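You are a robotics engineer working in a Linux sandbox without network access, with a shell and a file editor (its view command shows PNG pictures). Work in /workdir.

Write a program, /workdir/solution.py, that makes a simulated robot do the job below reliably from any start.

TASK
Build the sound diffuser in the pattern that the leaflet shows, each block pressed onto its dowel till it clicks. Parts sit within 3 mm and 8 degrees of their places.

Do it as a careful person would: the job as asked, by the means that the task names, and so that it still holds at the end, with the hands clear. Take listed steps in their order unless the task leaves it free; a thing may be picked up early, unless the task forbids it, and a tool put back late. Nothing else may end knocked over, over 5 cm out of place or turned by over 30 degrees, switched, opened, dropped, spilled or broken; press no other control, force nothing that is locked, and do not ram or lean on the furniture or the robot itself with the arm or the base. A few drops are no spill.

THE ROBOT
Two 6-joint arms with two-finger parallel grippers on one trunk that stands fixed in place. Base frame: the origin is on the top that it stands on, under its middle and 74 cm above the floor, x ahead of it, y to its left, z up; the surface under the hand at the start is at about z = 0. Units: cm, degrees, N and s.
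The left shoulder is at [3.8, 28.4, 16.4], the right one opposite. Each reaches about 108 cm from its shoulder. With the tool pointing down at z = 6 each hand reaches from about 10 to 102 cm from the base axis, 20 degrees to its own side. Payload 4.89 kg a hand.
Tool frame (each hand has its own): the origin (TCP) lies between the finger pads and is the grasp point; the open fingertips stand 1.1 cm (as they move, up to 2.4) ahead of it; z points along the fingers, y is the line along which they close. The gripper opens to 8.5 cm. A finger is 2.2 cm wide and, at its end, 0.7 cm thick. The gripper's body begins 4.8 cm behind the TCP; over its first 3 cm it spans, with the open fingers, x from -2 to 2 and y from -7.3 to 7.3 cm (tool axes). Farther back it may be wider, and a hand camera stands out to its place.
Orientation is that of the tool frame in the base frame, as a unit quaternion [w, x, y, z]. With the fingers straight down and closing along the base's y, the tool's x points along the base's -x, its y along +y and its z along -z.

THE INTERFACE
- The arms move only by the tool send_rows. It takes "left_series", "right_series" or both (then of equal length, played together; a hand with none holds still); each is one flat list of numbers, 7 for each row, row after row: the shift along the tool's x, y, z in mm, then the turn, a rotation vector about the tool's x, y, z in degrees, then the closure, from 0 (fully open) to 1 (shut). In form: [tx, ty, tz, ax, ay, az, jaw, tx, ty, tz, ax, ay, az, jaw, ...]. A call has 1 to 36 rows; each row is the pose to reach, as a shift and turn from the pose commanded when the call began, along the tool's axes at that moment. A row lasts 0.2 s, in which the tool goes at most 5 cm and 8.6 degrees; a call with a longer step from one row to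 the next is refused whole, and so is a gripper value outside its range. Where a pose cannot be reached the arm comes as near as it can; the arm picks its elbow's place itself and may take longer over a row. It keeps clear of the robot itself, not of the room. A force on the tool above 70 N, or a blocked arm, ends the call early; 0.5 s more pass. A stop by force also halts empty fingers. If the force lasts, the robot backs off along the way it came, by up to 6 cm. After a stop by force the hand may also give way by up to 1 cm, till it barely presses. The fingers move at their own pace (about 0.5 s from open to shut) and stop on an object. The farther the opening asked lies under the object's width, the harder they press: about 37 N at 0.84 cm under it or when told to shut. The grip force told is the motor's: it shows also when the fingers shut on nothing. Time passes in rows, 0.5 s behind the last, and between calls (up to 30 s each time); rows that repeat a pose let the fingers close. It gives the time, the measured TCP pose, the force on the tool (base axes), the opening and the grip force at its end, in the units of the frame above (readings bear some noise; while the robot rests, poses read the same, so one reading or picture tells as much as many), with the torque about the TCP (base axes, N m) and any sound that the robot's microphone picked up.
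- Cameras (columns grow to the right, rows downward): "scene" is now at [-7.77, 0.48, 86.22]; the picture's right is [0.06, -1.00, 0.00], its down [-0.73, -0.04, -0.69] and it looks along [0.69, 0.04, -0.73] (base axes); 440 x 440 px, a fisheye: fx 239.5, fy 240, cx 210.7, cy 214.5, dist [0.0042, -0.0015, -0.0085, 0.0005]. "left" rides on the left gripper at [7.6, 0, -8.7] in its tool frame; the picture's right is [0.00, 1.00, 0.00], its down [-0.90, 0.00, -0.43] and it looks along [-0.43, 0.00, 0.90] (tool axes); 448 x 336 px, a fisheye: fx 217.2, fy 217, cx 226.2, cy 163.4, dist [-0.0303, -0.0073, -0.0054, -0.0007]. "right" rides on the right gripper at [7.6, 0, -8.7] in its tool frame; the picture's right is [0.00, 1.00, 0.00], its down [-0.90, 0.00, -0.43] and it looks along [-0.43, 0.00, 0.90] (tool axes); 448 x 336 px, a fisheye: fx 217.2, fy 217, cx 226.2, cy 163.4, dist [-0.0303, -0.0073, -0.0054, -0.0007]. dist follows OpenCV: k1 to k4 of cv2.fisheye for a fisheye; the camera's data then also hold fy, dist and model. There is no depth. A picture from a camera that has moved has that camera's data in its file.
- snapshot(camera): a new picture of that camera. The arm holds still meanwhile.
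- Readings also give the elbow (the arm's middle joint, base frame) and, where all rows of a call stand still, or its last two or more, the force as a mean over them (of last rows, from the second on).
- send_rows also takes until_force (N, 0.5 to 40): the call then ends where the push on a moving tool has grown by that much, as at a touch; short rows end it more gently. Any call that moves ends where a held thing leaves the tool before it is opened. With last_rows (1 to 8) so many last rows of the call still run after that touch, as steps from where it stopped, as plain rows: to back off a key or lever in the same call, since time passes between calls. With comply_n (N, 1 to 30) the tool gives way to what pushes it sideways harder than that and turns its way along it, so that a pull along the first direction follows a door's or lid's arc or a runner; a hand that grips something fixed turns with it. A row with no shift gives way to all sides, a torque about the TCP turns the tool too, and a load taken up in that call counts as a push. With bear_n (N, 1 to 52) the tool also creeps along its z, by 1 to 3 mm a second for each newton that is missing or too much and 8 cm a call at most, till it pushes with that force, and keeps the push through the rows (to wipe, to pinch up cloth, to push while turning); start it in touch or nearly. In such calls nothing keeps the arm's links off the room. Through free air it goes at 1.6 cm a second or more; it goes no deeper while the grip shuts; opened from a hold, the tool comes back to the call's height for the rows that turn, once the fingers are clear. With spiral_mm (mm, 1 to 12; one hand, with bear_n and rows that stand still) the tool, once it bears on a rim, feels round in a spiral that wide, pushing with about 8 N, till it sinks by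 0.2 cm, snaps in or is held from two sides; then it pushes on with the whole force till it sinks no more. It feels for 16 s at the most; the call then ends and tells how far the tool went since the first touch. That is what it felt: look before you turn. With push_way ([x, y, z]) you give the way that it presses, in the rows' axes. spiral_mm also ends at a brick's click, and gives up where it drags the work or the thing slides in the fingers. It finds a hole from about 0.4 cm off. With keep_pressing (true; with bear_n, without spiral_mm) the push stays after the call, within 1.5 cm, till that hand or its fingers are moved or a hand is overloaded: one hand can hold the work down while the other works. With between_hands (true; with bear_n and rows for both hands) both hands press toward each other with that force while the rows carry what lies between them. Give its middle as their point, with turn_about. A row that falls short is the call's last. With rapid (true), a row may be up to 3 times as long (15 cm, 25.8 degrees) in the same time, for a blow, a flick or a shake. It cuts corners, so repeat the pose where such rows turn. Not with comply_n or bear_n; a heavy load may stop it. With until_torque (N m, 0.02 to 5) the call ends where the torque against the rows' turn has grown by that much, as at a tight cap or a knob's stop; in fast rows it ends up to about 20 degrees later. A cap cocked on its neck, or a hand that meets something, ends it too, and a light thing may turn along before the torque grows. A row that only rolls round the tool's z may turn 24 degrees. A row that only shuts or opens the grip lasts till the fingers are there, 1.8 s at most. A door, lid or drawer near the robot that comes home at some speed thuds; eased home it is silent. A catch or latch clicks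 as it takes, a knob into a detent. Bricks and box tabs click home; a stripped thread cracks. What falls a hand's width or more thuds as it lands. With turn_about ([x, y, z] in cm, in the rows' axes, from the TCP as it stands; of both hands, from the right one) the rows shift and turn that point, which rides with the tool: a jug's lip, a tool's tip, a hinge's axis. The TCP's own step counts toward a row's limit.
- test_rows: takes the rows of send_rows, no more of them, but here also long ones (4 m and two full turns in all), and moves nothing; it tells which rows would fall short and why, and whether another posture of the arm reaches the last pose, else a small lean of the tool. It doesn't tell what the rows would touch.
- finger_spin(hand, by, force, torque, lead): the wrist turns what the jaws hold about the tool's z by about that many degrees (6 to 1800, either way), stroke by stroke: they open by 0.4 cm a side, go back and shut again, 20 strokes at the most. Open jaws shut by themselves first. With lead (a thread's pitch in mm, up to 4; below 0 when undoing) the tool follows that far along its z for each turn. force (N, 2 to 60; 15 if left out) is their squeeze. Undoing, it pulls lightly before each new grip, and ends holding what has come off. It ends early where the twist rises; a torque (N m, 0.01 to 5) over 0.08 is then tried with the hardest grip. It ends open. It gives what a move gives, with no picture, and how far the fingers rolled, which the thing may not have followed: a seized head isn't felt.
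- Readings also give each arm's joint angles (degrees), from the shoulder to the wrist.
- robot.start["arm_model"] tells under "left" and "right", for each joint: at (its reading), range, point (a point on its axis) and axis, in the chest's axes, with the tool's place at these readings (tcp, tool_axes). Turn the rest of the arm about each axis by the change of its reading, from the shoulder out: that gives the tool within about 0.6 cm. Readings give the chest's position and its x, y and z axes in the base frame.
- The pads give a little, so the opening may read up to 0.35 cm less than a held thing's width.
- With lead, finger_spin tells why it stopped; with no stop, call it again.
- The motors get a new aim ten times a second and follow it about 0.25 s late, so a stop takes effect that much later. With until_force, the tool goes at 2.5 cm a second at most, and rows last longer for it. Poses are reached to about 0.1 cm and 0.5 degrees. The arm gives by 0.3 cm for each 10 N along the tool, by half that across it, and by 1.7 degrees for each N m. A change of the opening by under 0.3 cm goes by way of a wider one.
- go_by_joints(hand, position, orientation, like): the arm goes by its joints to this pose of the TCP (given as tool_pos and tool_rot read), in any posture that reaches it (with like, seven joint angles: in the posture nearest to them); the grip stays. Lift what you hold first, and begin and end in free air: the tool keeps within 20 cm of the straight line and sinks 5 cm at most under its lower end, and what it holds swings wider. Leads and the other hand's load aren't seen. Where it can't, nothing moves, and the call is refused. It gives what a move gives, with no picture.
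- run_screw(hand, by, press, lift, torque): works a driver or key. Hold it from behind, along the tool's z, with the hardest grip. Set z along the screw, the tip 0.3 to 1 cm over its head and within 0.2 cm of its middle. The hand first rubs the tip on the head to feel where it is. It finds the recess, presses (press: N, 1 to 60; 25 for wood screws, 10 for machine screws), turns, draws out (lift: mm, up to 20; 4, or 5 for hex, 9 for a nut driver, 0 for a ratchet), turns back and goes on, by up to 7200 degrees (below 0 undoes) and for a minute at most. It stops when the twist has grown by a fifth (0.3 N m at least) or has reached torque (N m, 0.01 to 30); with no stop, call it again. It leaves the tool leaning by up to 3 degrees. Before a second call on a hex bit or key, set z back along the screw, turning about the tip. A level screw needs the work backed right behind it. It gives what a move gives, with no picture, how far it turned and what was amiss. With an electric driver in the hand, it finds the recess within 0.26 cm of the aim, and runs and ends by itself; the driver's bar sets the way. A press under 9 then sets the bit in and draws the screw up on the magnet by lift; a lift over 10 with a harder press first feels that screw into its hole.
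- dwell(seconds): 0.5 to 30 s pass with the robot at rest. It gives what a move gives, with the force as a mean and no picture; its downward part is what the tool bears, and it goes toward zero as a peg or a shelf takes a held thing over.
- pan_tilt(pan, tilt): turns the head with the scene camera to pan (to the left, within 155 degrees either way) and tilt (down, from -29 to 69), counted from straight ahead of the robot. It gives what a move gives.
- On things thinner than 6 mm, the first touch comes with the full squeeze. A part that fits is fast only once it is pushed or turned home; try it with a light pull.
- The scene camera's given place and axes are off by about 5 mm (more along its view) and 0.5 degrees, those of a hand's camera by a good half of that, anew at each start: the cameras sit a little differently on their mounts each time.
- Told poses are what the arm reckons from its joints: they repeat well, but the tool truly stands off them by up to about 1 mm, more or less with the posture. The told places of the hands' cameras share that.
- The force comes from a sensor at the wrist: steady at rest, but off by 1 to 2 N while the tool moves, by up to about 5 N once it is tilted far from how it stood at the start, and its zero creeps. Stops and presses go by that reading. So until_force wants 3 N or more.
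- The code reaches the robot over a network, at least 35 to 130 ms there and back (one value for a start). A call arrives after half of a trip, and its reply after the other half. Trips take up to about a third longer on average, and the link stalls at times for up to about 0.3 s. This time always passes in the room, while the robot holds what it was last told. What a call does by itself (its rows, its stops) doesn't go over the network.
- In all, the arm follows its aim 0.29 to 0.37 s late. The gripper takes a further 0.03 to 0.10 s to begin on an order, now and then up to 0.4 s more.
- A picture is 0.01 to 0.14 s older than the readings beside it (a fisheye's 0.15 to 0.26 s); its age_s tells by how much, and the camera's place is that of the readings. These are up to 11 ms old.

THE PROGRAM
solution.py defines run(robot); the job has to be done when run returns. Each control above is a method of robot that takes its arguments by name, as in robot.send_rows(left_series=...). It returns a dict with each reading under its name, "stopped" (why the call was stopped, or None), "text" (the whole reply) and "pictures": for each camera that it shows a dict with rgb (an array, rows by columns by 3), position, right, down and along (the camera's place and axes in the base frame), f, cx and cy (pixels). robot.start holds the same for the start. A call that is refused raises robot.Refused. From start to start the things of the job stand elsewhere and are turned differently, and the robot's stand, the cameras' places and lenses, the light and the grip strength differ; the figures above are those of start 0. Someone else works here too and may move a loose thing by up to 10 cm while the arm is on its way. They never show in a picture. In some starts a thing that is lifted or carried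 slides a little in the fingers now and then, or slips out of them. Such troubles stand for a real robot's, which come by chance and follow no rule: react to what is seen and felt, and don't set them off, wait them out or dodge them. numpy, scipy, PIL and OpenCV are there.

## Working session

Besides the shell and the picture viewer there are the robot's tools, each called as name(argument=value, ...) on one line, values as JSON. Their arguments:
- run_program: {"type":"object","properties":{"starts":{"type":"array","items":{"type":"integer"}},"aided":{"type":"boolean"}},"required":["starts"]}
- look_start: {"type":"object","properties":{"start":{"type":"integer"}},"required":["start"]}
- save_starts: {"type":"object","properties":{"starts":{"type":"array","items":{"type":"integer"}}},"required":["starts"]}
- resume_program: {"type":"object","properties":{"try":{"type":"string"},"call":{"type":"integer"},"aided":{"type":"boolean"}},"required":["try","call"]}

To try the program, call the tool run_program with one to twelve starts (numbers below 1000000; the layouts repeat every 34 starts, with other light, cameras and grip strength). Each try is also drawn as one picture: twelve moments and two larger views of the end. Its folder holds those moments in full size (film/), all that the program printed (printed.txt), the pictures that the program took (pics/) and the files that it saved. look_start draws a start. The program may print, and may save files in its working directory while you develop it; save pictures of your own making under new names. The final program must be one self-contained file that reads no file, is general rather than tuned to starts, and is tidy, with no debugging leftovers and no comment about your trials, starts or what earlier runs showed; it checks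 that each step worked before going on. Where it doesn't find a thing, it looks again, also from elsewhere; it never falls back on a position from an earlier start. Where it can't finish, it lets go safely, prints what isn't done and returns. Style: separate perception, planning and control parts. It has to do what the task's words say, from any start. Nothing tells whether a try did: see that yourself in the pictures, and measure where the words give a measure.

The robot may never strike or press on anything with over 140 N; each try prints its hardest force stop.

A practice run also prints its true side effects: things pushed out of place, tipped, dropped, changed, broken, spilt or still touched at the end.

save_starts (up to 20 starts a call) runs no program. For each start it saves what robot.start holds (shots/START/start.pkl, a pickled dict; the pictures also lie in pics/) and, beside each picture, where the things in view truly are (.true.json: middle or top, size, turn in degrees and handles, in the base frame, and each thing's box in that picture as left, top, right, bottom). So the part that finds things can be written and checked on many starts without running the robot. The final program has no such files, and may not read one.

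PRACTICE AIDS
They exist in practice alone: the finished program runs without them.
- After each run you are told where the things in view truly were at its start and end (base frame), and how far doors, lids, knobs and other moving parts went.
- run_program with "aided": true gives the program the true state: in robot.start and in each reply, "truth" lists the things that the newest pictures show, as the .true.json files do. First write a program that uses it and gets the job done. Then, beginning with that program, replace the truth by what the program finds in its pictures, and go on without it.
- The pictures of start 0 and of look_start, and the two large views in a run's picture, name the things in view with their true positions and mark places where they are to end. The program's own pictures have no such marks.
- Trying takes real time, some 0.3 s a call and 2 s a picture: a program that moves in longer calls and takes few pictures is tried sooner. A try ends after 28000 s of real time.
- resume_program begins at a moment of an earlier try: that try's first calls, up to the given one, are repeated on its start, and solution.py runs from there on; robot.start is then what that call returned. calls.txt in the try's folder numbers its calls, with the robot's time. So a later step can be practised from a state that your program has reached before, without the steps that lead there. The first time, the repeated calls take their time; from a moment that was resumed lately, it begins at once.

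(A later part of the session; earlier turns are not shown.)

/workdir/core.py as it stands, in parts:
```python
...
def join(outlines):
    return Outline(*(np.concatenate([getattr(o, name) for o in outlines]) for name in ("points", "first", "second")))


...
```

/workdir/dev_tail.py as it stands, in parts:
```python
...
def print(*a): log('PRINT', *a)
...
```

run_program(starts=[667,673,676,678,679,680,683,684,685,686,688,690])

```text
start 667: the program ran to its end; ended at 816 s after 418 calls; force stops 0; side effects: none; picture: runs/059_start667/film.png
truly, at the start (base frame, cm): diffuser frame middle [35.9, 1.6, 1.6], turned -170.0 degrees; diffuser block middle [30.7, 45.8, 2.6], turned -51.0 degrees; diffuser block middle [28.2, -29.8, 2.6], turned 91.0 degrees; diffuser block middle [19.1, 15.5, 1.5], turned 91.0 degrees; diffuser block middle [38.5, -44.9, 3.4], turned 45.0 degrees; diffuser block middle [45.5, 21.8, 5.1], turned 160.0 degrees; diffuser block middle [41.7, -18.0, 5.1], turned -76.0 degrees; diffuser block middle [20.1, 41.2, 4.0], turned 160.0 degrees; diffuser block middle [56.2, -39.4, 3.4], turned 166.0 degrees; diffuser block middle [30.3, 14.4, 2.3], turned -176.0 degrees; diffuser block middle [46.3, -26.6, 6.4], turned -56.0 degrees; diffuser block middle [48.4, 31.2, 6.4], turned 27.0 degrees; diffuser block middle [15.3, -29.1, 2.3], turned -173.0 degrees; block board middle [38.5, 32.5, 0.6], turned -90.0 degrees; diffuser leaflet middle [65.4, -1.8, 13.3], turned -90.0 degrees; block board middle [38.5, -28.5, 0.6], turned -90.0 degrees
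truly, at the end (base frame, cm): diffuser frame middle [35.7, 1.6, 1.6], turned -169.0 degrees; diffuser block middle [37.7, 3.6, 3.5], turned -80.0 degrees; diffuser block middle [33.9, -1.9, 3.5], turned 11.0 degrees; diffuser block middle [41.5, 9.1, 3.5], turned 101.0 degrees; diffuser block middle [43.2, -0.2, 4.8], turned -170.0 degrees; diffuser block middle [36.8, 8.2, 6.0], turned 100.0 degrees; diffuser block middle [29.3, -2.8, 6.0], turned -79.0 degrees; diffuser block middle [33.1, 2.7, 6.0], turned 101.0 degrees; diffuser block middle [28.5, 1.9, 4.8], turned 11.0 degrees; diffuser block middle [32.2, 7.3, 4.8], turned -170.0 degrees; diffuser block middle [42.3, 4.5, 7.3], turned -79.0 degrees; diffuser block middle [38.6, -1.0, 7.3], turned 10.0 degrees; diffuser block middle [27.6, 6.5, 7.3], turned 101.0 degrees
truly, parts that move: film viewer take-up reel turns from 0 (shut) to 360 (open) degrees: 0 at the start, 0 to 0 on the way, 0 at the end
Trying again: the cream block wasn't grasped
All twelve blocks have clicked home.

start 673: the program ran to its end; ended at 908 s after 439 calls; force stops 0; side effects: none; picture: runs/059_start673/film.png
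truly, at the start (base frame, cm): diffuser frame middle [28.4, -3.6, 1.6], turned 72.0 degrees; diffuser block middle [28.2, 42.9, 2.2], turned 175.0 degrees; diffuser block middle [45.9, -3.1, 1.5], turned -149.0 degrees; diffuser block middle [30.3, 17.3, 2.6], turned -175.0 degrees; diffuser block middle [55.7, -51.6, 2.3], turned -155.0 degrees; diffuser block middle [40.2, 38.0, 5.1], turned 152.0 degrees; diffuser block middle [34.2, -45.7, 5.1], turned -3.0 degrees; diffuser block middle [48.3, 20.3, 5.1], turned 129.0 degrees; diffuser block middle [50.1, -16.1, 2.8], turned -96.0 degrees; diffuser block middle [52.5, 36.5, 3.9], turned 174.0 degrees; diffuser block middle [43.2, -25.8, 6.4], turned 29.0 degrees; diffuser block middle [13.8, 30.6, 2.3], turned -68.0 degrees; diffuser block middle [23.6, -42.3, 6.4], turned 85.0 degrees; diffuser leaflet middle [66.8, -9.8, 13.3], turned -90.0 degrees; block board middle [38.5, -33.5, 0.6], turned -90.0 degrees; block board middle [38.5, 27.5, 0.6], turned -90.0 degrees
truly, at the end (base frame, cm): diffuser frame middle [28.5, -3.5, 1.6], turned 72.0 degrees; diffuser block middle [32.2, -12.2, 3.5], turned -18.0 degrees; diffuser block middle [26.2, -0.3, 3.5], turned -108.0 degrees; diffuser block middle [29.2, -6.3, 3.5], turned 162.0 degrees; diffuser block middle [23.3, -9.3, 4.8], turned 162.0 degrees; diffuser block middle [33.7, -7.7, 6.0], turned -18.0 degrees; diffuser block middle [30.7, -1.8, 6.0], turned 162.0 degrees; diffuser block middle [27.7, 4.1, 6.0], turned 72.0 degrees; diffuser block middle [32.1, 2.7, 4.8], turned -18.0 degrees; diffuser block middle [35.2, -3.3, 4.8], turned 72.0 degrees; diffuser block middle [36.6, 1.2, 7.3], turned -18.0 degrees; diffuser block middle [27.8,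 -10.7, 7.3], turned 72.0 degrees; diffuser block middle [24.8, -4.8, 7.3], turned -108.0 degrees
truly, parts that move: film viewer take-up reel turns from 0 (shut) to 360 (open) degrees: 0 at the start, 0 to 0 on the way, 0 at the end; gear table second top drawer slides from 0 (shut) to 400 (open) mm: 0 at the start, 0 to 0 on the way, 0 at the end
Trying again: the left hand didn't arrive: stopped in row 16 (left hand): the held thing left the tool; the commanded pose is now the measured one
The cream block has slipped out of the left hand.
Trying again: the right hand didn't arrive: stopped in row 8 (right hand): the held thing left the tool; the commanded pose is now the measured one
The orange block has slipped out of the right hand.
Trying again: the right hand didn't arrive: stopped in row 15 (right hand): the held thing left the tool; the commanded pose is now the measured one
The black block has slipped out of the right hand.
All twelve blocks have clicked home.

start 676: the program ran to its end; ended at 815 s after 384 calls; force stops 0; side effects: none; picture: runs/059_start676/film.png
truly, at the start (base frame, cm): diffuser frame middle [29.5, 5.8, 1.6], turned 89.0 degrees; diffuser block middle [19.7, 25.2, 1.5], turned -164.0 degrees; diffuser block middle [29.0, -26.9, 2.6], turned 164.0 degrees; diffuser block middle [39.2, 24.0, 2.6], turned 120.0 degrees; diffuser block middle [50.9, -7.7, 3.5], turned -38.0 degrees; diffuser block middle [46.0, 15.5, 4.0], turned -22.0 degrees; diffuser block middle [39.9, -27.6, 5.1], turned 43.0 degrees; diffuser block middle [36.3, 33.9, 5.1], turned -69.0 degrees; diffuser block middle [30.4, -39.9, 3.3], turned 103.0 degrees; diffuser block middle [26.7, 37.2, 3.9], turned -177.0 degrees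; diffuser block middle [15.2, -16.5, 2.3], turned 97.0 degrees; diffuser block middle [46.0, 60.0, 2.3], turned 152.0 degrees; diffuser block middle [62.8, -22.4, 2.3], turned 26.0 degrees; diffuser leaflet middle [67.4, 15.2, 13.3], turned -92.0 degrees; block board middle [38.5, -23.5, 0.6], turned -90.0 degrees; block board middle [38.5, 37.5, 0.6], turned -90.0 degrees
truly, at the end (base frame, cm): diffuser frame middle [29.4, 5.7, 1.6], turned 89.0 degrees; diffuser block middle [31.0, 3.4, 3.5], turned 179.0 degrees; diffuser block middle [26.3, 8.1, 3.5], turned -91.0 degrees; diffuser block middle [35.6, -1.4, 3.5], turned 89.0 degrees; diffuser block middle [35.7, 8.0, 4.8], turned -91.0 degrees; diffuser block middle [26.4, 12.8, 6.0], turned -91.0 degrees; diffuser block middle [31.0, 8.1, 6.0], turned 89.0 degrees; diffuser block middle [35.7, 3.3, 6.0], turned 179.0 degrees; diffuser block middle [26.2, -1.3, 4.8], turned 89.0 degrees; diffuser block middle [31.1, 12.8, 4.8], turned 89.0 degrees; diffuser block middle [26.3, 3.4, 7.3], turned -1.0 degrees; diffuser block middle [35.8, 12.7, 7.3], turned 179.0 degrees; diffuser block middle [30.9, -1.3, 7.3], turned 89.0 degrees
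truly, parts that move: film viewer take-up reel turns from 0 (shut) to 360 (open) degrees: 0 at the start, 0 to 0 on the way, 0 at the end
The block at (0, 0) has popped off its catch.
All twelve blocks have clicked home.

start 678: the program ran to its end; ended at 678 s after 338 calls; force stops 0; side effects: none; picture: runs/059_start678/film.png
truly, at the start (base frame, cm): diffuser frame middle [22.7, -9.1, 1.6], turned 6.0 degrees; diffuser block middle [56.1, 25.1, 2.1], turned -55.0 degrees; diffuser block middle [33.4, -52.0, 2.6], turned -103.0 degrees; diffuser block middle [33.6, 13.5, 2.6], turned 77.0 degrees; diffuser block middle [39.0, -18.7, 2.8], turned 57.0 degrees; diffuser block middle [41.8, 16.4, 5.1], turned -45.0 degrees; diffuser block middle [45.6, -50.6, 5.1], turned -16.0 degrees; diffuser block middle [47.6, 25.5, 5.1], turned -159.0 degrees; diffuser block middle [52.9, -46.7, 3.9], turned -112.0 degrees; diffuser block middle [21.0, 10.2, 3.4], turned -127.0 degrees; diffuser block middle [40.7, -33.6, 6.4], turned 104.0 degrees; diffuser block middle [41.2, -6.7, 5.3], turned -128.0 degrees; diffuser block middle [26.0, -40.8, 6.4], turned -135.0 degrees; block board middle [38.5, -38.5, 0.6], turned -90.0 degrees; diffuser leaflet middle [67.5, -11.4, 13.3], turned -92.0 degrees; block board middle [38.5, 22.5, 0.6], turned -90.0 degrees
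truly, at the end (base frame, cm): diffuser frame middle [22.7, -9.2, 1.6], turned 6.0 degrees; diffuser block middle [24.7, -5.9, 3.5], turned -84.0 degrees; diffuser block middle [20.5, -11.0, 3.5], turned 96.0 degrees; diffuser block middle [16.2, -16.1, 3.5], turned 6.0 degrees; diffuser block middle [25.6, -15.2, 4.8], turned 6.0 degrees; diffuser block middle [29.4, -5.4, 6.0], turned -85.0 degrees; diffuser block middle [20.9, -15.7, 6.0], turned -174.0 degrees; diffuser block middle [25.1, -10.6, 6.0], turned 95.0 degrees; diffuser block middle [15.3, -6.8, 4.8], turned 96.0 degrees; diffuser block middle [29.8, -10.1, 4.8], turned -85.0 degrees; diffuser block middle [20.0, -6.3, 7.3], turned -175.0 degrees; diffuser block middle [30.3, -14.8, 7.3], turned -175.0 degrees; diffuser block middle [15.8, -11.5, 7.3], turned 6.0 degrees
truly, parts that move: film viewer take-up reel turns from 0 (shut) to 360 (open) degrees: 0 at the start, 0 to 0 on the way, 0 at the end
Trying again: the right hand didn't arrive: stopped in row 15 (right hand): the held thing left the tool; the commanded pose is now the measured one
The orange block has slipped out of the right hand.
Trying again: the left hand didn't arrive: stopped in row 15 (left hand): the held thing left the tool; the commanded pose is now the measured one
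The blue block has slipped out of the left hand.
All twelve blocks have clicked home.

start 679: the program ran to its end; ended at 766 s after 377 calls; force stops 0; side effects: none; picture: runs/059_start679/film.png
truly, at the start (base frame, cm): diffuser frame middle [22.1, -4.5, 1.6], turned -105.0 degrees; diffuser block middle [21.7, 30.7, 2.6], turned 30.0 degrees; diffuser block middle [50.4, -35.0, 1.5], turned 86.0 degrees; diffuser block middle [24.1, 42.5, 2.4], turned -43.0 degrees; diffuser block middle [22.5, -34.6, 3.9], turned 1.0 degrees; diffuser block middle [42.2, 6.9, 4.0], turned -65.0 degrees; diffuser block middle [30.4, -53.4, 2.3], turned -29.0 degrees; diffuser block middle [54.5, 26.2, 2.3], turned -36.0 degrees; diffuser block middle [13.3, -28.0, 2.8], turned 128.0 degrees; diffuser block middle [47.8, 37.7, 3.9], turned -138.0 degrees; diffuser block middle [44.6, -14.0, 5.3], turned 6.0 degrees; diffuser block middle [35.9, 19.6, 6.4], turned 113.0 degrees; diffuser block middle [50.8, -43.4, 5.3], turned 105.0 degrees; diffuser leaflet middle [62.8, -8.6, 13.3], turned -92.0 degrees; block board middle [33.5, 27.5, 0.6], turned -90.0 degrees; block board middle [32.3, -33.4, 0.6], turned -89.0 degrees
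truly, at the end (base frame, cm): diffuser frame middle [22.0, -4.4, 1.6], turned -105.0 degrees; diffuser block middle [24.4, -7.5, 3.5], turned -15.0 degrees; diffuser block middle [21.0, -1.7, 3.5], turned 166.0 degrees; diffuser block middle [17.7, 4.0, 3.5], turned 166.0 degrees; diffuser block middle [26.7, 1.6, 4.8], turned 165.0 degrees; diffuser block middle [16.5, -0.6, 6.0], turned -14.0 degrees; diffuser block middle [19.8, -6.3, 6.0], turned -14.0 degrees; diffuser block middle [23.2, -12.0, 6.0], turned 166.0 degrees; diffuser block middle [15.3, -5.1, 4.8], turned 75.0 degrees; diffuser block middle [18.7, -10.8, 4.8], turned 166.0 degrees; diffuser block middle [25.6, -2.9, 7.3], turned -14.0 degrees; diffuser block middle [22.2, 2.8, 7.3], turned 165.0 degrees; diffuser block middle [14.1, -9.7, 7.3], turned 76.0 degrees
truly, parts that move: film viewer take-up reel turns from 0 (shut) to 360 (open) degrees: 0 at the start, 0 to 0 on the way, 0 at the end
All twelve blocks have clicked home.

start 680: the program ran to its end; ended at 789 s after 388 calls; force stops 0; side effects: none; picture: runs/059_start680/film.png
truly, at the start (base frame, cm): diffuser frame middle [22.1, 1.7, 1.6], turned 27.0 degrees; diffuser block middle [37.5, 46.4, 2.6], turned -179.0 degrees; diffuser block middle [15.8, -17.1, 2.0], turned -178.0 degrees; diffuser block middle [23.8, 31.3, 2.6], turned -21.0 degrees; diffuser block middle [52.0, -34.0, 3.3], turned -149.0 degrees; diffuser block middle [27.6, 42.1, 5.1], turned 37.0 degrees; diffuser block middle [27.8, -34.9, 5.1], turned -77.0 degrees; diffuser block middle [54.6, 33.0, 2.3], turned -35.0 degrees; diffuser block middle [40.5, -42.1, 3.9], turned 12.0 degrees; diffuser block middle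 [44.9, 13.0, 2.8], turned -154.0 degrees; diffuser block middle [22.5, -16.2, 6.4], turned 105.0 degrees; diffuser block middle [36.3, 29.9, 6.4], turned -14.0 degrees; diffuser block middle [57.0, -25.4, 2.3], turned -85.0 degrees; diffuser leaflet middle [62.4, 4.4, 13.3], turned -87.0 degrees; block board middle [33.5, 32.5, 0.6], turned -90.0 degrees
truly, at the end (base frame, cm): diffuser frame middle [22.1, 1.5, 1.6], turned 26.0 degrees; diffuser block middle [22.8, 5.4, 3.5], turned 116.0 degrees; diffuser block middle [18.5, -7.2, 3.5], turned 117.0 degrees; diffuser block middle [20.7, -0.9, 3.5], turned 27.0 degrees; diffuser block middle [29.1, 3.3, 4.8], turned -64.0 degrees; diffuser block middle [27.0, 7.5, 6.0], turned -64.0 degrees; diffuser block middle [22.8, -5.1, 6.0], turned 27.0 degrees; diffuser block middle [24.9, 1.2, 6.0], turned 116.0 degrees; diffuser block middle [14.4, 1.2, 4.8], turned -154.0 degrees; diffuser block middle [27.0, -3.0, 4.8], turned -154.0 degrees; diffuser block middle [18.6, 3.3, 7.3], turned 116.0 degrees; diffuser block middle [16.5, -3.0, 7.3], turned -154.0 degrees; diffuser block middle [31.2, -1.0, 7.3], turned -64.0 degrees
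truly, parts that move: film viewer take-up reel turns from 0 (shut) to 360 (open) degrees: 0 at the start, 0 to 0 on the way, 0 at the end
Trying again: the blue block isn't where it was
The block at (1, 0) has popped off its catch.
All twelve blocks have clicked home.

start 683: the program ran to its end; ended at 741 s after 369 calls; force stops 0; side effects: none; picture: runs/059_start683/film.png
truly, at the start (base frame, cm): diffuser frame middle [33.3, -2.5, 1.6], turned -109.0 degrees; diffuser block middle [56.5, 35.8, 1.5], turned -2.0 degrees; diffuser block middle [23.2, -20.7, 2.6], turned -16.0 degrees; diffuser block middle [44.1, 17.2, 2.6], turned -35.0 degrees; diffuser block middle [56.7, -36.5, 3.3], turned -159.0 degrees; diffuser block middle [39.7, 30.7, 5.1], turned -111.0 degrees; diffuser block middle [29.7, -54.0, 2.3], turned 170.0 degrees; diffuser block middle [46.6, 40.8, 5.1], turned -162.0 degrees; diffuser block middle [28.2, -33.3, 3.9], turned 12.0 degrees; diffuser block middle [29.8, 44.1, 3.3], turned -109.0 degrees; diffuser block middle [40.2, -19.9, 6.4], turned 161.0 degrees; diffuser block middle [19.4, 35.7, 5.3], turned 103.0 degrees; diffuser block middle [50.8, -55.3, 2.3], turned -68.0 degrees; diffuser leaflet middle [67.6, -3.3, 13.3], turned -90.0 degrees; block board middle [38.5, 27.5, 0.6], turned -90.0 degrees; block board middle [38.5, -33.5, 0.6], turned -90.0 degrees
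truly, at the end (base frame, cm): diffuser frame middle [33.1, -2.5, 1.6], turned -108.0 degrees; diffuser block middle [32.3, 0.2, 3.5], turned -19.0 degrees; diffuser block middle [35.3, -5.8, 3.5], turned -18.0 degrees; diffuser block middle [29.4, 6.1, 3.5], turned 71.0 degrees; diffuser block middle [26.4, -2.8, 4.8], turned -18.0 degrees; diffuser block middle [33.8, -10.2, 6.0], turned 162.0 degrees; diffuser block middle [30.9, -4.3, 6.0], turned 162.0 degrees; diffuser block middle [27.9, 1.7, 6.0], turned -108.0 degrees; diffuser block middle [38.3, 3.2, 4.8], turned 72.0 degrees; diffuser block middle [29.4, -8.7, 4.8], turned 162.0 degrees; diffuser block middle [36.8, -1.3, 7.3], turned 162.0 degrees; diffuser block middle [33.8, 4.7, 7.3], turned 72.0 degrees; diffuser block middle [24.9, -7.3, 7.3], turned 72.0 degrees
truly, parts that move: film viewer take-up reel turns from 0 (shut) to 360 (open) degrees: 0 at the start, 0 to 0 on the way, 0 at the end
Trying again: the orange block isn't where it was
All twelve blocks have clicked home.

start 684: the program ran to its end; ended at 945 s after 456 calls; force stops 0; side effects: none; picture: runs/059_start684/film.png
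truly, at the start (base frame, cm): diffuser frame middle [30.3, -8.2, 1.6], turned -169.0 degrees; diffuser block middle [35.2, 14.2, 2.6], turned 143.0 degrees; diffuser block middle [23.3, -34.6, 2.6], turned 145.0 degrees; diffuser block middle [51.9, 24.9, 2.6], turned 94.0 degrees; diffuser block middle [24.1, -45.6, 3.9], turned -32.0 degrees; diffuser block middle [16.1, 18.6, 2.3], turned 19.0 degrees; diffuser block middle [40.7, -56.7, 5.1], turned 175.0 degrees; diffuser block middle [45.4, 25.6, 5.1], turned -76.0 degrees; diffuser block middle [56.8, -41.8, 3.2], turned 99.0 degrees; diffuser block middle [48.3, 16.1, 3.9], turned 123.0 degrees; diffuser block middle [39.7, -38.8, 6.4], turned -14.0 degrees; diffuser block middle [37.3, 43.5, 2.3], turned 36.0 degrees; diffuser block middle [45.1, -65.6, 2.3], turned -119.0 degrees; film viewer plug middle [19.7, -78.5, 21.5], turned 90.0 degrees; film viewer take-up reel middle [31.2, -87.9, 26.0], turned to 0.0 degrees (shut 0.0, open 360.0); diffuser leaflet middle [68.1, -12.3, 13.3], turned -90.0 degrees
truly, at the end (base frame, cm): diffuser frame middle [30.2, -8.3, 1.6], turned -169.0 degrees; diffuser block middle [35.9, -0.7, 3.5], turned 101.0 degrees; diffuser block middle [28.5, -11.8, 3.5], turned 11.0 degrees; diffuser block middle [32.2, -6.3, 3.5], turned 101.0 degrees; diffuser block middle [37.7, -10.0, 4.8], turned 101.0 degrees; diffuser block middle [27.6, -7.2, 6.0], turned 101.0 degrees; diffuser block middle [31.3, -1.6, 6.0], turned -79.0 degrees; diffuser block middle [23.9, -12.7, 6.0], turned -79.0 degrees; diffuser block middle [26.7, -2.5, 4.8], turned -169.0 degrees; diffuser block middle [23.0, -8.0, 4.8], turned 11.0 degrees; diffuser block middle [36.8, -5.4, 7.3],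 turned 11.0 degrees; diffuser block middle [22.1, -3.4, 7.3], turned 11.0 degrees; diffuser block middle [33.1, -10.9, 7.3], turned 101.0 degrees
truly, parts that move: film viewer take-up reel turns from 0 (shut) to 360 (open) degrees: 0 at the start, 0 to 0 on the way, 0 at the end; gear table second top drawer slides from 0 (shut) to 400 (open) mm: 0 at the start, 0 to 0 on the way, 0 at the end
Trying again: the right hand didn't arrive: stopped in row 7 (right hand): the held thing left the tool; the commanded pose is now the measured one
The orange block has slipped out of the right hand.
Trying again: the left hand didn't arrive: stopped in row 7 (left hand): the held thing left the tool; the commanded pose is now the measured one
The blue block has slipped out of the left hand.
All twelve blocks have clicked home.

start 685: the program ran to its end; ended at 573 s after 293 calls; force stops 0; side effects: none; picture: runs/059_start685/film.png
truly, at the start (base frame, cm): diffuser frame middle [38.1, -4.4, 1.6], turned -86.0 degrees; diffuser block middle [20.9, 18.5, 2.3], turned 125.0 degrees; diffuser block middle [38.5, -40.1, 2.6], turned 163.0 degrees; diffuser block middle [37.5, 11.7, 2.2], turned -160.0 degrees; diffuser block middle [18.7, -28.0, 2.8], turned -111.0 degrees; diffuser block middle [26.6, 32.4, 5.1], turned -47.0 degrees; diffuser block middle [56.4, -40.8, 4.0], turned -1.0 degrees; diffuser block middle [40.5, 28.3, 5.1], turned -43.0 degrees; diffuser block middle [29.0, -20.9, 3.9], turned -30.0 degrees; diffuser block middle [38.2, 36.9, 3.9], turned 147.0 degrees; diffuser block middle [22.6, -6.8, 5.3], turned -39.0 degrees; diffuser block middle [49.7, 17.9, 6.4], turned 174.0 degrees; diffuser block middle [32.6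, -30.2, 6.4], turned -157.0 degrees; diffuser leaflet middle [65.8, -8.3, 13.3], turned -92.0 degrees; block board middle [37.8, 27.1, 0.6], turned -90.0 degrees; block board middle [38.5, -33.5, 0.6], turned -90.0 degrees
truly, at the end (base frame, cm): diffuser frame middle [38.0, -4.5, 1.6], turned -86.0 degrees; diffuser block middle [36.2, -2.3, 3.5], turned 94.0 degrees; diffuser block middle [31.2, 2.1, 3.5], turned -176.0 degrees; diffuser block middle [41.2, -6.6, 3.5], turned -177.0 degrees; diffuser block middle [36.9, -11.7, 4.8], turned -86.0 degrees; diffuser block middle [31.5, -2.6, 6.0], turned 3.0 degrees; diffuser block middle [41.5, -11.3, 6.0], turned 4.0 degrees; diffuser block middle [36.5, -7.0, 6.0], turned -86.0 degrees; diffuser block middle [40.6, 2.7, 4.8], turned 4.0 degrees; diffuser block middle [31.9, -7.3, 4.8], turned 4.0 degrees; diffuser block middle [32.2, -12.0, 7.3], turned -176.0 degrees; diffuser block middle [40.9, -2.0, 7.3], turned -176.0 degrees; diffuser block middle [35.9, 2.4, 7.3], turned -86.0 degrees
truly, parts that move: film viewer take-up reel turns from 0 (shut) to 360 (open) degrees: 0 at the start, 0 to 0 on the way, 0 at the end
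The block at (2, 3) has popped off its catch.
All twelve blocks have clicked home.

start 686: the program ran to its end; ended at 819 s after 400 calls; force stops 0; side effects: none; picture: runs/059_start686/film.png
truly, at the start (base frame, cm): diffuser frame middle [28.0, -3.4, 1.6], turned -164.0 degrees; diffuser block middle [30.2, 15.2, 2.6], turned -100.0 degrees; diffuser block middle [46.8, -8.0, 1.5], turned -113.0 degrees; diffuser block middle [43.1, 14.7, 2.6], turned 4.0 degrees; diffuser block middle [35.7, -21.3, 3.9], turned -178.0 degrees; diffuser block middle [26.4, 38.6, 5.1], turned 81.0 degrees; diffuser block middle [16.2, -29.6, 2.3], turned -73.0 degrees; diffuser block middle [37.1, 49.3, 2.3], turned -66.0 degrees; diffuser block middle [42.9, -29.7, 3.9], turned 41.0 degrees; diffuser block middle [51.3, 42.7, 3.6], turned 149.0 degrees; diffuser block middle [60.6, -31.9, 2.3], turned 1.0 degrees; diffuser block middle [27.8, 26.0, 6.4], turned 73.0 degrees; diffuser block middle [18.8, -35.3, 5.3], turned -77.0 degrees; diffuser leaflet middle [67.3, -3.1, 13.3], turned -93.0 degrees; block board middle [38.5, -33.5, 0.6], turned -90.0 degrees; block board middle [38.5, 27.5, 0.6], turned -90.0 degrees
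truly, at the end (base frame, cm): diffuser frame middle [27.8, -3.6, 1.6], turned -164.0 degrees; diffuser block middle [26.5, -7.2, 3.5], turned -74.0 degrees; diffuser block middle [29.7, -1.4, 3.5], turned -74.0 degrees; diffuser block middle [32.9, 4.4, 3.5], turned 16.0 degrees; diffuser block middle [20.6, -4.0, 4.8], turned -74.0 degrees; diffuser block middle [28.4, 3.1, 6.0], turned 16.0 degrees; diffuser block middle [25.1, -2.7, 6.0], turned -74.0 degrees; diffuser block middle [21.9, -8.5, 6.0], turned -74.0 degrees; diffuser block middle [23.8, 1.8, 4.8], turned 16.0 degrees; diffuser block middle [35.5, -4.6, 4.8], turned 106.0 degrees; diffuser block middle [31.0, -5.9, 7.3], turned 106.0 degrees; diffuser block middle [34.2, -0.1, 7.3], turned 106.0 degrees; diffuser block middle [19.3, 0.5, 7.3], turned -74.0 degrees
truly, parts that move: film viewer take-up reel turns from 0 (shut) to 360 (open) degrees: 0 at the start, 0 to 0 on the way, 0 at the end
Trying again: the right hand didn't arrive: stopped in row 7 (right hand): the held thing left the tool; the commanded pose is now the measured one
The blue block has slipped out of the right hand.
All twelve blocks have clicked home.

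start 688: the program ran to its end; ended at 649 s after 319 calls; force stops 0; side effects: none; picture: runs/059_start688/film.png
truly, at the start (base frame, cm): diffuser frame middle [37.8, 1.3, 1.6], turned 100.0 degrees; diffuser block middle [57.0, 40.9, 1.5], turned 5.0 degrees; diffuser block middle [27.5, -15.8, 2.6], turned -131.0 degrees; diffuser block middle [21.5, -1.1, 1.5], turned -20.0 degrees; diffuser block middle [19.1, -34.5, 2.8], turned -113.0 degrees; diffuser block middle [37.2, 30.7, 5.1], turned -150.0 degrees; diffuser block middle [20.2, -7.7, 4.0], turned 96.0 degrees; diffuser block middle [35.6, 22.3, 5.1], turned -105.0 degrees; diffuser block middle [29.8, -44.0, 3.5], turned 53.0 degrees; diffuser block middle [47.4, 45.9, 3.9], turned 20.0 degrees; diffuser block middle [48.6, -36.1, 6.4], turned -158.0 degrees; diffuser block middle [46.3, 24.2, 6.4], turned 47.0 degrees; diffuser block middle [28.9, -34.0, 6.4], turned 21.0 degrees; diffuser leaflet middle [66.3, -1.1, 13.3], turned -89.0 degrees; block board middle [38.5, 32.5, 0.6], turned -90.0 degrees; block board middle [38.5, -28.5, 0.6], turned -90.0 degrees
truly, at the end (base frame, cm): diffuser frame middle [37.7, 1.3, 1.6], turned 99.0 degrees; diffuser block middle [34.2, 3.2, 3.5], turned -171.0 degrees; diffuser block middle [45.0, -4.6, 3.5], turned -170.0 degrees; diffuser block middle [39.6, -0.7, 3.5], turned -81.0 degrees; diffuser block middle [38.1, 8.6, 4.8], turned 99.0 degrees; diffuser block middle [44.3, 0.0, 6.0], turned -171.0 degrees; diffuser block middle [38.9, 3.9, 6.0], turned 99.0 degrees; diffuser block middle [33.5, 7.8, 6.0], turned -170.0 degrees; diffuser block middle [35.7, -6.1, 4.8], turned 99.0 degrees; diffuser block middle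 [43.5, 4.7, 4.8], turned 9.0 degrees; diffuser block middle [40.4, -5.4, 7.3], turned 99.0 degrees; diffuser block middle [35.0, -1.5, 7.3], turned 9.0 degrees; diffuser block middle [42.7, 9.3, 7.3], turned -171.0 degrees
truly, parts that move: film viewer take-up reel turns from 0 (shut) to 360 (open) degrees: 0 at the start, 0 to 0 on the way, 0 at the end
The block at (0, 2) has popped off its catch.
Trying again: the blue block wasn't grasped
All twelve blocks have clicked home.

start 690: the program ran to its end; ended at 630 s after 307 calls; force stops 0; side effects: none; picture: runs/059_start690/film.png
truly, at the start (base frame, cm): diffuser frame middle [41.3, 7.0, 1.6], turned -78.0 degrees; diffuser block middle [27.8, 32.4, 2.6], turned 116.0 degrees; diffuser block middle [32.2, -37.0, 2.4], turned -138.0 degrees; diffuser block middle [21.5, 17.9, 1.5], turned -101.0 degrees; diffuser block middle [37.5, -15.2, 3.9], turned -53.0 degrees; diffuser block middle [55.5, 32.0, 4.1], turned -104.0 degrees; diffuser block middle [28.3, -20.5, 5.1], turned 108.0 degrees; diffuser block middle [45.5, 25.1, 5.1], turned 80.0 degrees; diffuser block middle [28.2, -11.5, 3.9], turned 39.0 degrees; diffuser block middle [37.2, 39.8, 3.9], turned 180.0 degrees; diffuser block middle [36.7, -22.9, 6.4], turned 179.0 degrees; diffuser block middle [37.5, 26.2, 6.4], turned 50.0 degrees; diffuser block middle [51.5, -31.1, 6.4], turned -110.0 degrees; diffuser leaflet middle [67.8, 16.6, 13.3], turned -90.0 degrees; block board middle [36.9, -22.1, 0.6], turned -90.0 degrees; block board middle [35.9, 39.0, 0.6], turned -98.0 degrees
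truly, at the end (base frame, cm): diffuser frame middle [41.1, 7.1, 1.6], turned -78.0 degrees; diffuser block middle [39.1, 9.0, 3.5], turned 102.0 degrees; diffuser block middle [33.5, 12.7, 3.5], turned -168.0 degrees; diffuser block middle [44.6, 5.4, 3.5], turned -78.0 degrees; diffuser block middle [35.4, 3.5, 4.8], turned -78.0 degrees; diffuser block middle [40.0, 4.4, 6.0], turned -168.0 degrees; diffuser block middle [45.6, 0.8, 6.0], turned 102.0 degrees; diffuser block middle [34.5, 8.1, 6.0], turned 12.0 degrees; diffuser block middle [41.0, -0.2, 4.8], turned 12.0 degrees; diffuser block middle [42.7, 14.6, 4.8], turned -168.0 degrees; diffuser block middle [38.1, 13.6, 7.3], turned -78.0 degrees; diffuser block middle [36.4, -1.1, 7.3], turned 12.0 degrees; diffuser block middle [43.7, 10.0, 7.3], turned -78.0 degrees; film viewer take-up reel middle [31.2, -67.9, 26.0], turned to 0.0 degrees (shut 0.0, open 360.0)
truly, parts that move: film viewer take-up reel turns from 0 (shut) to 360 (open) degrees: 0 at the start, 0 to 0 on the way, 0 at the end
All twelve blocks have clicked home.
```

```bash
cd /workdir && cat > t89.py <<'EOF'
import numpy as np
D={
667:"35.7 1.6 -169|37.7 3.6 -80 33.9 -1.9 11 41.5 9.1 101|43.2 -0.2 -170 28.5 1.9 11 32.2 7.3 -170|36.8 8.2 100 29.3 -2.8 -79 33.1 2.7 101|42.3 4.5 -79 38.6 -1.0 10 27.6 6.5 101",
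673:"28.5 -3.5 72|32.2 -12.2 -18 26.2 -0.3 -108 29.2 -6.3 162|23.3 -9.3 162 32.1 2.7 -18 35.2 -3.3 72|33.7 -7.7 -18 30.7 -1.8 162 27.7 4.1 72|36.6 1.2 -18 27.8 -10.7 72 24.8 -4.8 -108",
676:"29.4 5.7 89|31.0 3.4 179 26.3 8.1 -91 35.6 -1.4 89|35.7 8.0 -91 26.2 -1.3 89 31.1 12.8 89|26.4 12.8 -91 31.0 8.1 89 35.7 3.3 179|26.3 3.4 -1 35.8 12.7 179 30.9 -1.3 89",
678:"22.7 -9.2 6|24.7 -5.9 -84 20.5 -11.0 96 16.2 -16.1 6|25.6 -15.2 6 15.3 -6.8 96 29.8 -10.1 -85|29.4 -5.4 -85 20.9 -15.7 -174 25.1 -10.6 95|20.0 -6.3 -175 30.3 -14.8 -175 15.8 -11.5 6",
679:"22.0 -4.4 -105|24.4 -7.5 -15 21.0 -1.7 166 17.7 4.0 166|26.7 1.6 165 15.3 -5.1 75 18.7 -10.8 166|16.5 -0.6 -14 19.8 -6.3 -14 23.2 -12.0 166|25.6 -2.9 -14 22.2 2.8 165 14.1 -9.7 76",
680:"22.1 1.5 26|22.8 5.4 116 18.5 -7.2 117 20.7 -0.9 27|29.1 3.3 -64 14.4 1.2 -154 27.0 -3.0 -154|27.0 7.5 -64 22.8 -5.1 27 24.9 1.2 116|18.6 3.3 116 16.5 -3.0 -154 31.2 -1.0 -64",
683:"33.1 -2.5 -108|32.3 0.2 -19 35.3 -5.8 -18 29.4 6.1 71|26.4 -2.8 -18 38.3 3.2 72 29.4 -8.7 162|33.8 -10.2 162 30.9 -4.3 162 27.9 1.7 -108|36.8 -1.3 162 33.8 4.7 72 24.9 -7.3 72",
684:"30.2 -8.3 -169|35.9 -0.7 101 28.5 -11.8 11 32.2 -6.3 101|37.7 -10.0 101 26.7 -2.5 -169 23.0 -8.0 11|27.6 -7.2 101 31.3 -1.6 -79 23.9 -12.7 -79|36.8 -5.4 11 22.1 -3.4 11 33.1 -10.9 101",
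685:"38.0 -4.5 -86|36.2 -2.3 94 31.2 2.1 -176 41.2 -6.6 -177|36.9 -11.7 -86 40.6 2.7 4 31.9 -7.3 4|31.5 -2.6 3 41.5 -11.3 4 36.5 -7.0 -86|32.2 -12.0 -176 40.9 -2.0 -176 35.9 2.4 -86",
686:"27.8 -3.6 -164|26.5 -7.2 -74 29.7 -1.4 -74 32.9 4.4 16|20.6 -4.0 -74 23.8 1.8 16 35.5 -4.6 106|28.4 3.1 16 25.1 -2.7 -74 21.9 -8.5 -74|31.0 -5.9 106 34.2 -0.1 106 19.3 0.5 -74",
688:"37.7 1.3 99|34.2 3.2 -171 45.0 -4.6 -170 39.6 -0.7 -81|38.1 8.6 99 35.7 -6.1 99 43.5 4.7 9|44.3 0.0 -171 38.9 3.9 99 33.5 7.8 -170|40.4 -5.4 99 35.0 -1.5 9 42.7 9.3 -171",
690:"41.1 7.1 -78|39.1 9.0 102 33.5 12.7 -168 44.6 5.4 -78|35.4 3.5 -78 41.0 -0.2 12 42.7 14.6 -168|40.0 4.4 -168 45.6 0.8 102 34.5 8.1 12|38.1 13.6 -78 36.4 -1.1 12 43.7 10.0 -78"}
for s,t in D.items():
    p=[np.array(x.split(),float).reshape(-1,3) for x in t.split('|')]; x,y,a=p[0][0]; r=np.radians(a)
    R=np.array([[np.cos(r),-np.sin(r)],[np.sin(r),np.cos(r)]]); G=[['.']*4 for _ in range(3)]; e=[];w=[]
    for n,b in zip('COBK',p[1:]):
        for bx,by,ba in b:
            l=R.T@(bx-x,by-y)+(0,1.6); c,rw=round(l[0]/4.7+1.5),round(1-l[1]/4.7); G[rw][c]=n
            e.append(np.hypot(l[0]-4.7*(c-1.5),l[1]-4.7*(1-rw))); w.append(abs((ba-a+45)%90-45))
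    print(s,'/'.join(''.join(g) for g in G),'max off %.1f mm, %d deg'%(10*max(e),max(w)))
EOF
python t89.py; cmp core.py solution.py && cmp solution.py runs/059_start690/solution.py && echo same; grep -nE 'open\(|imwrite|imread|pickle|truth|TODO|start [0-9]|debug' solution.py; grep -nE '^(import|from) ' solution.py; grep -c clear_of_robot solution.py; cp -r parts parts_059
```

```text
667 OKCB/KCBO/CBOK max off 1.0 mm, 1 deg
673 OKCB/KCBO/CBOK max off 1.2 mm, 0 deg
676 OKCB/KCBO/CBOK max off 0.9 mm, 0 deg
678 OKCB/KCBO/CBOK max off 1.8 mm, 1 deg
679 OKCB/KCBO/CBOK max off 1.2 mm, 1 deg
680 OKCB/KCBO/CBOK max off 1.5 mm, 1 deg
683 OKCB/KCBO/CBOK max off 1.2 mm, 1 deg
684 OKCB/KCBO/CBOK max off 0.8 mm, 0 deg
685 OKCB/KCBO/CBOK max off 0.9 mm, 1 deg
686 OKCB/KCBO/CBOK max off 1.1 mm, 0 deg
688 OKCB/KCBO/CBOK max off 1.3 mm, 1 deg
690 OKCB/KCBO/CBOK max off 0.9 mm, 0 deg
same
6:import contextlib
7:import functools
8:import itertools
9:import re
10:from dataclasses import dataclass
12:import cv2
13:import numpy as np
14:from scipy import ndimage
15:from scipy.optimize import least_squares
16:from scipy.spatial.transform import Rotation
0
```

View /workdir/runs/059_start688/film.png

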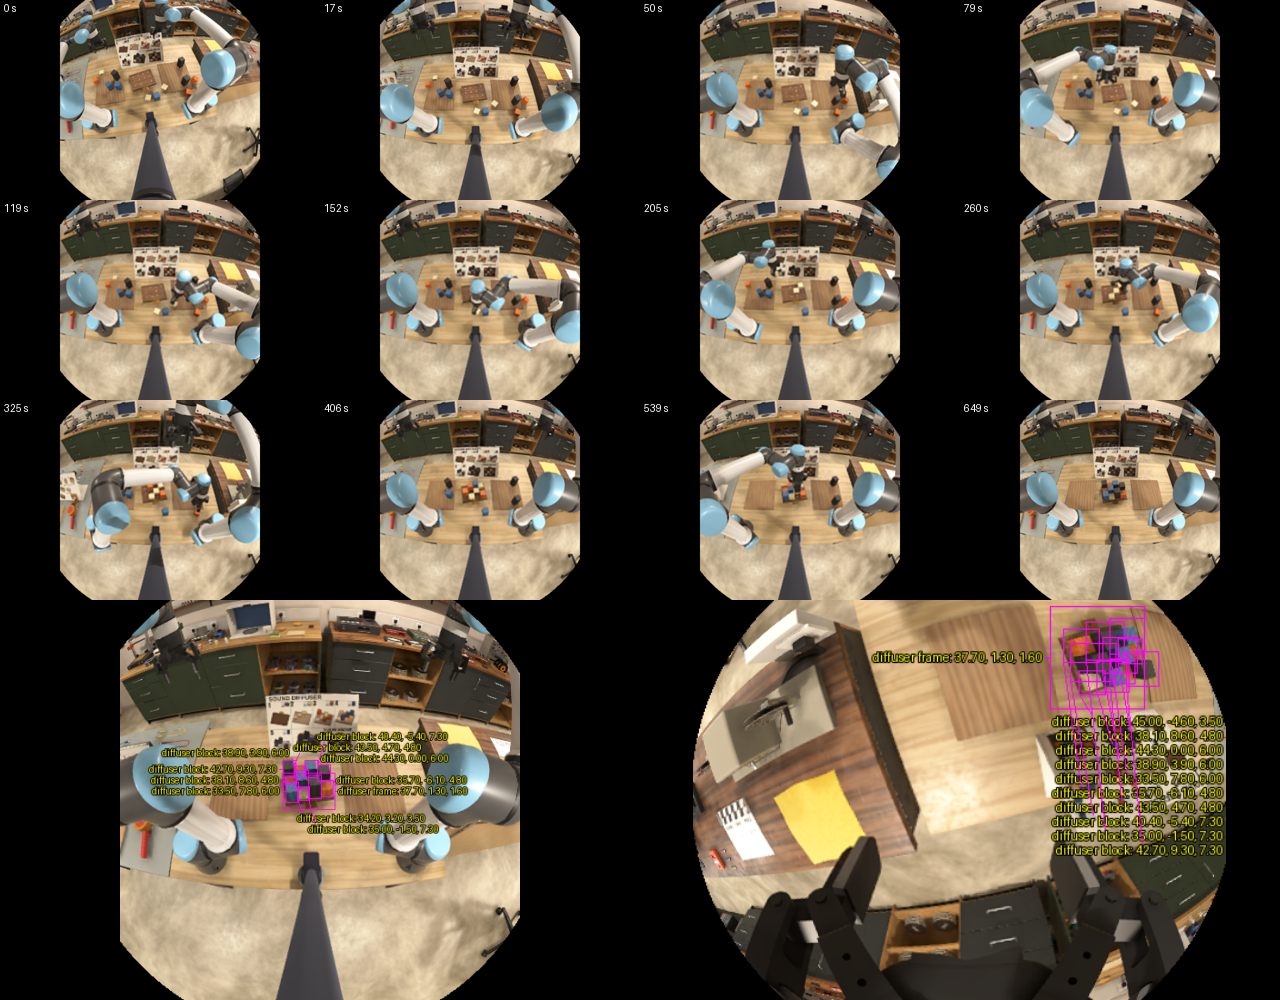

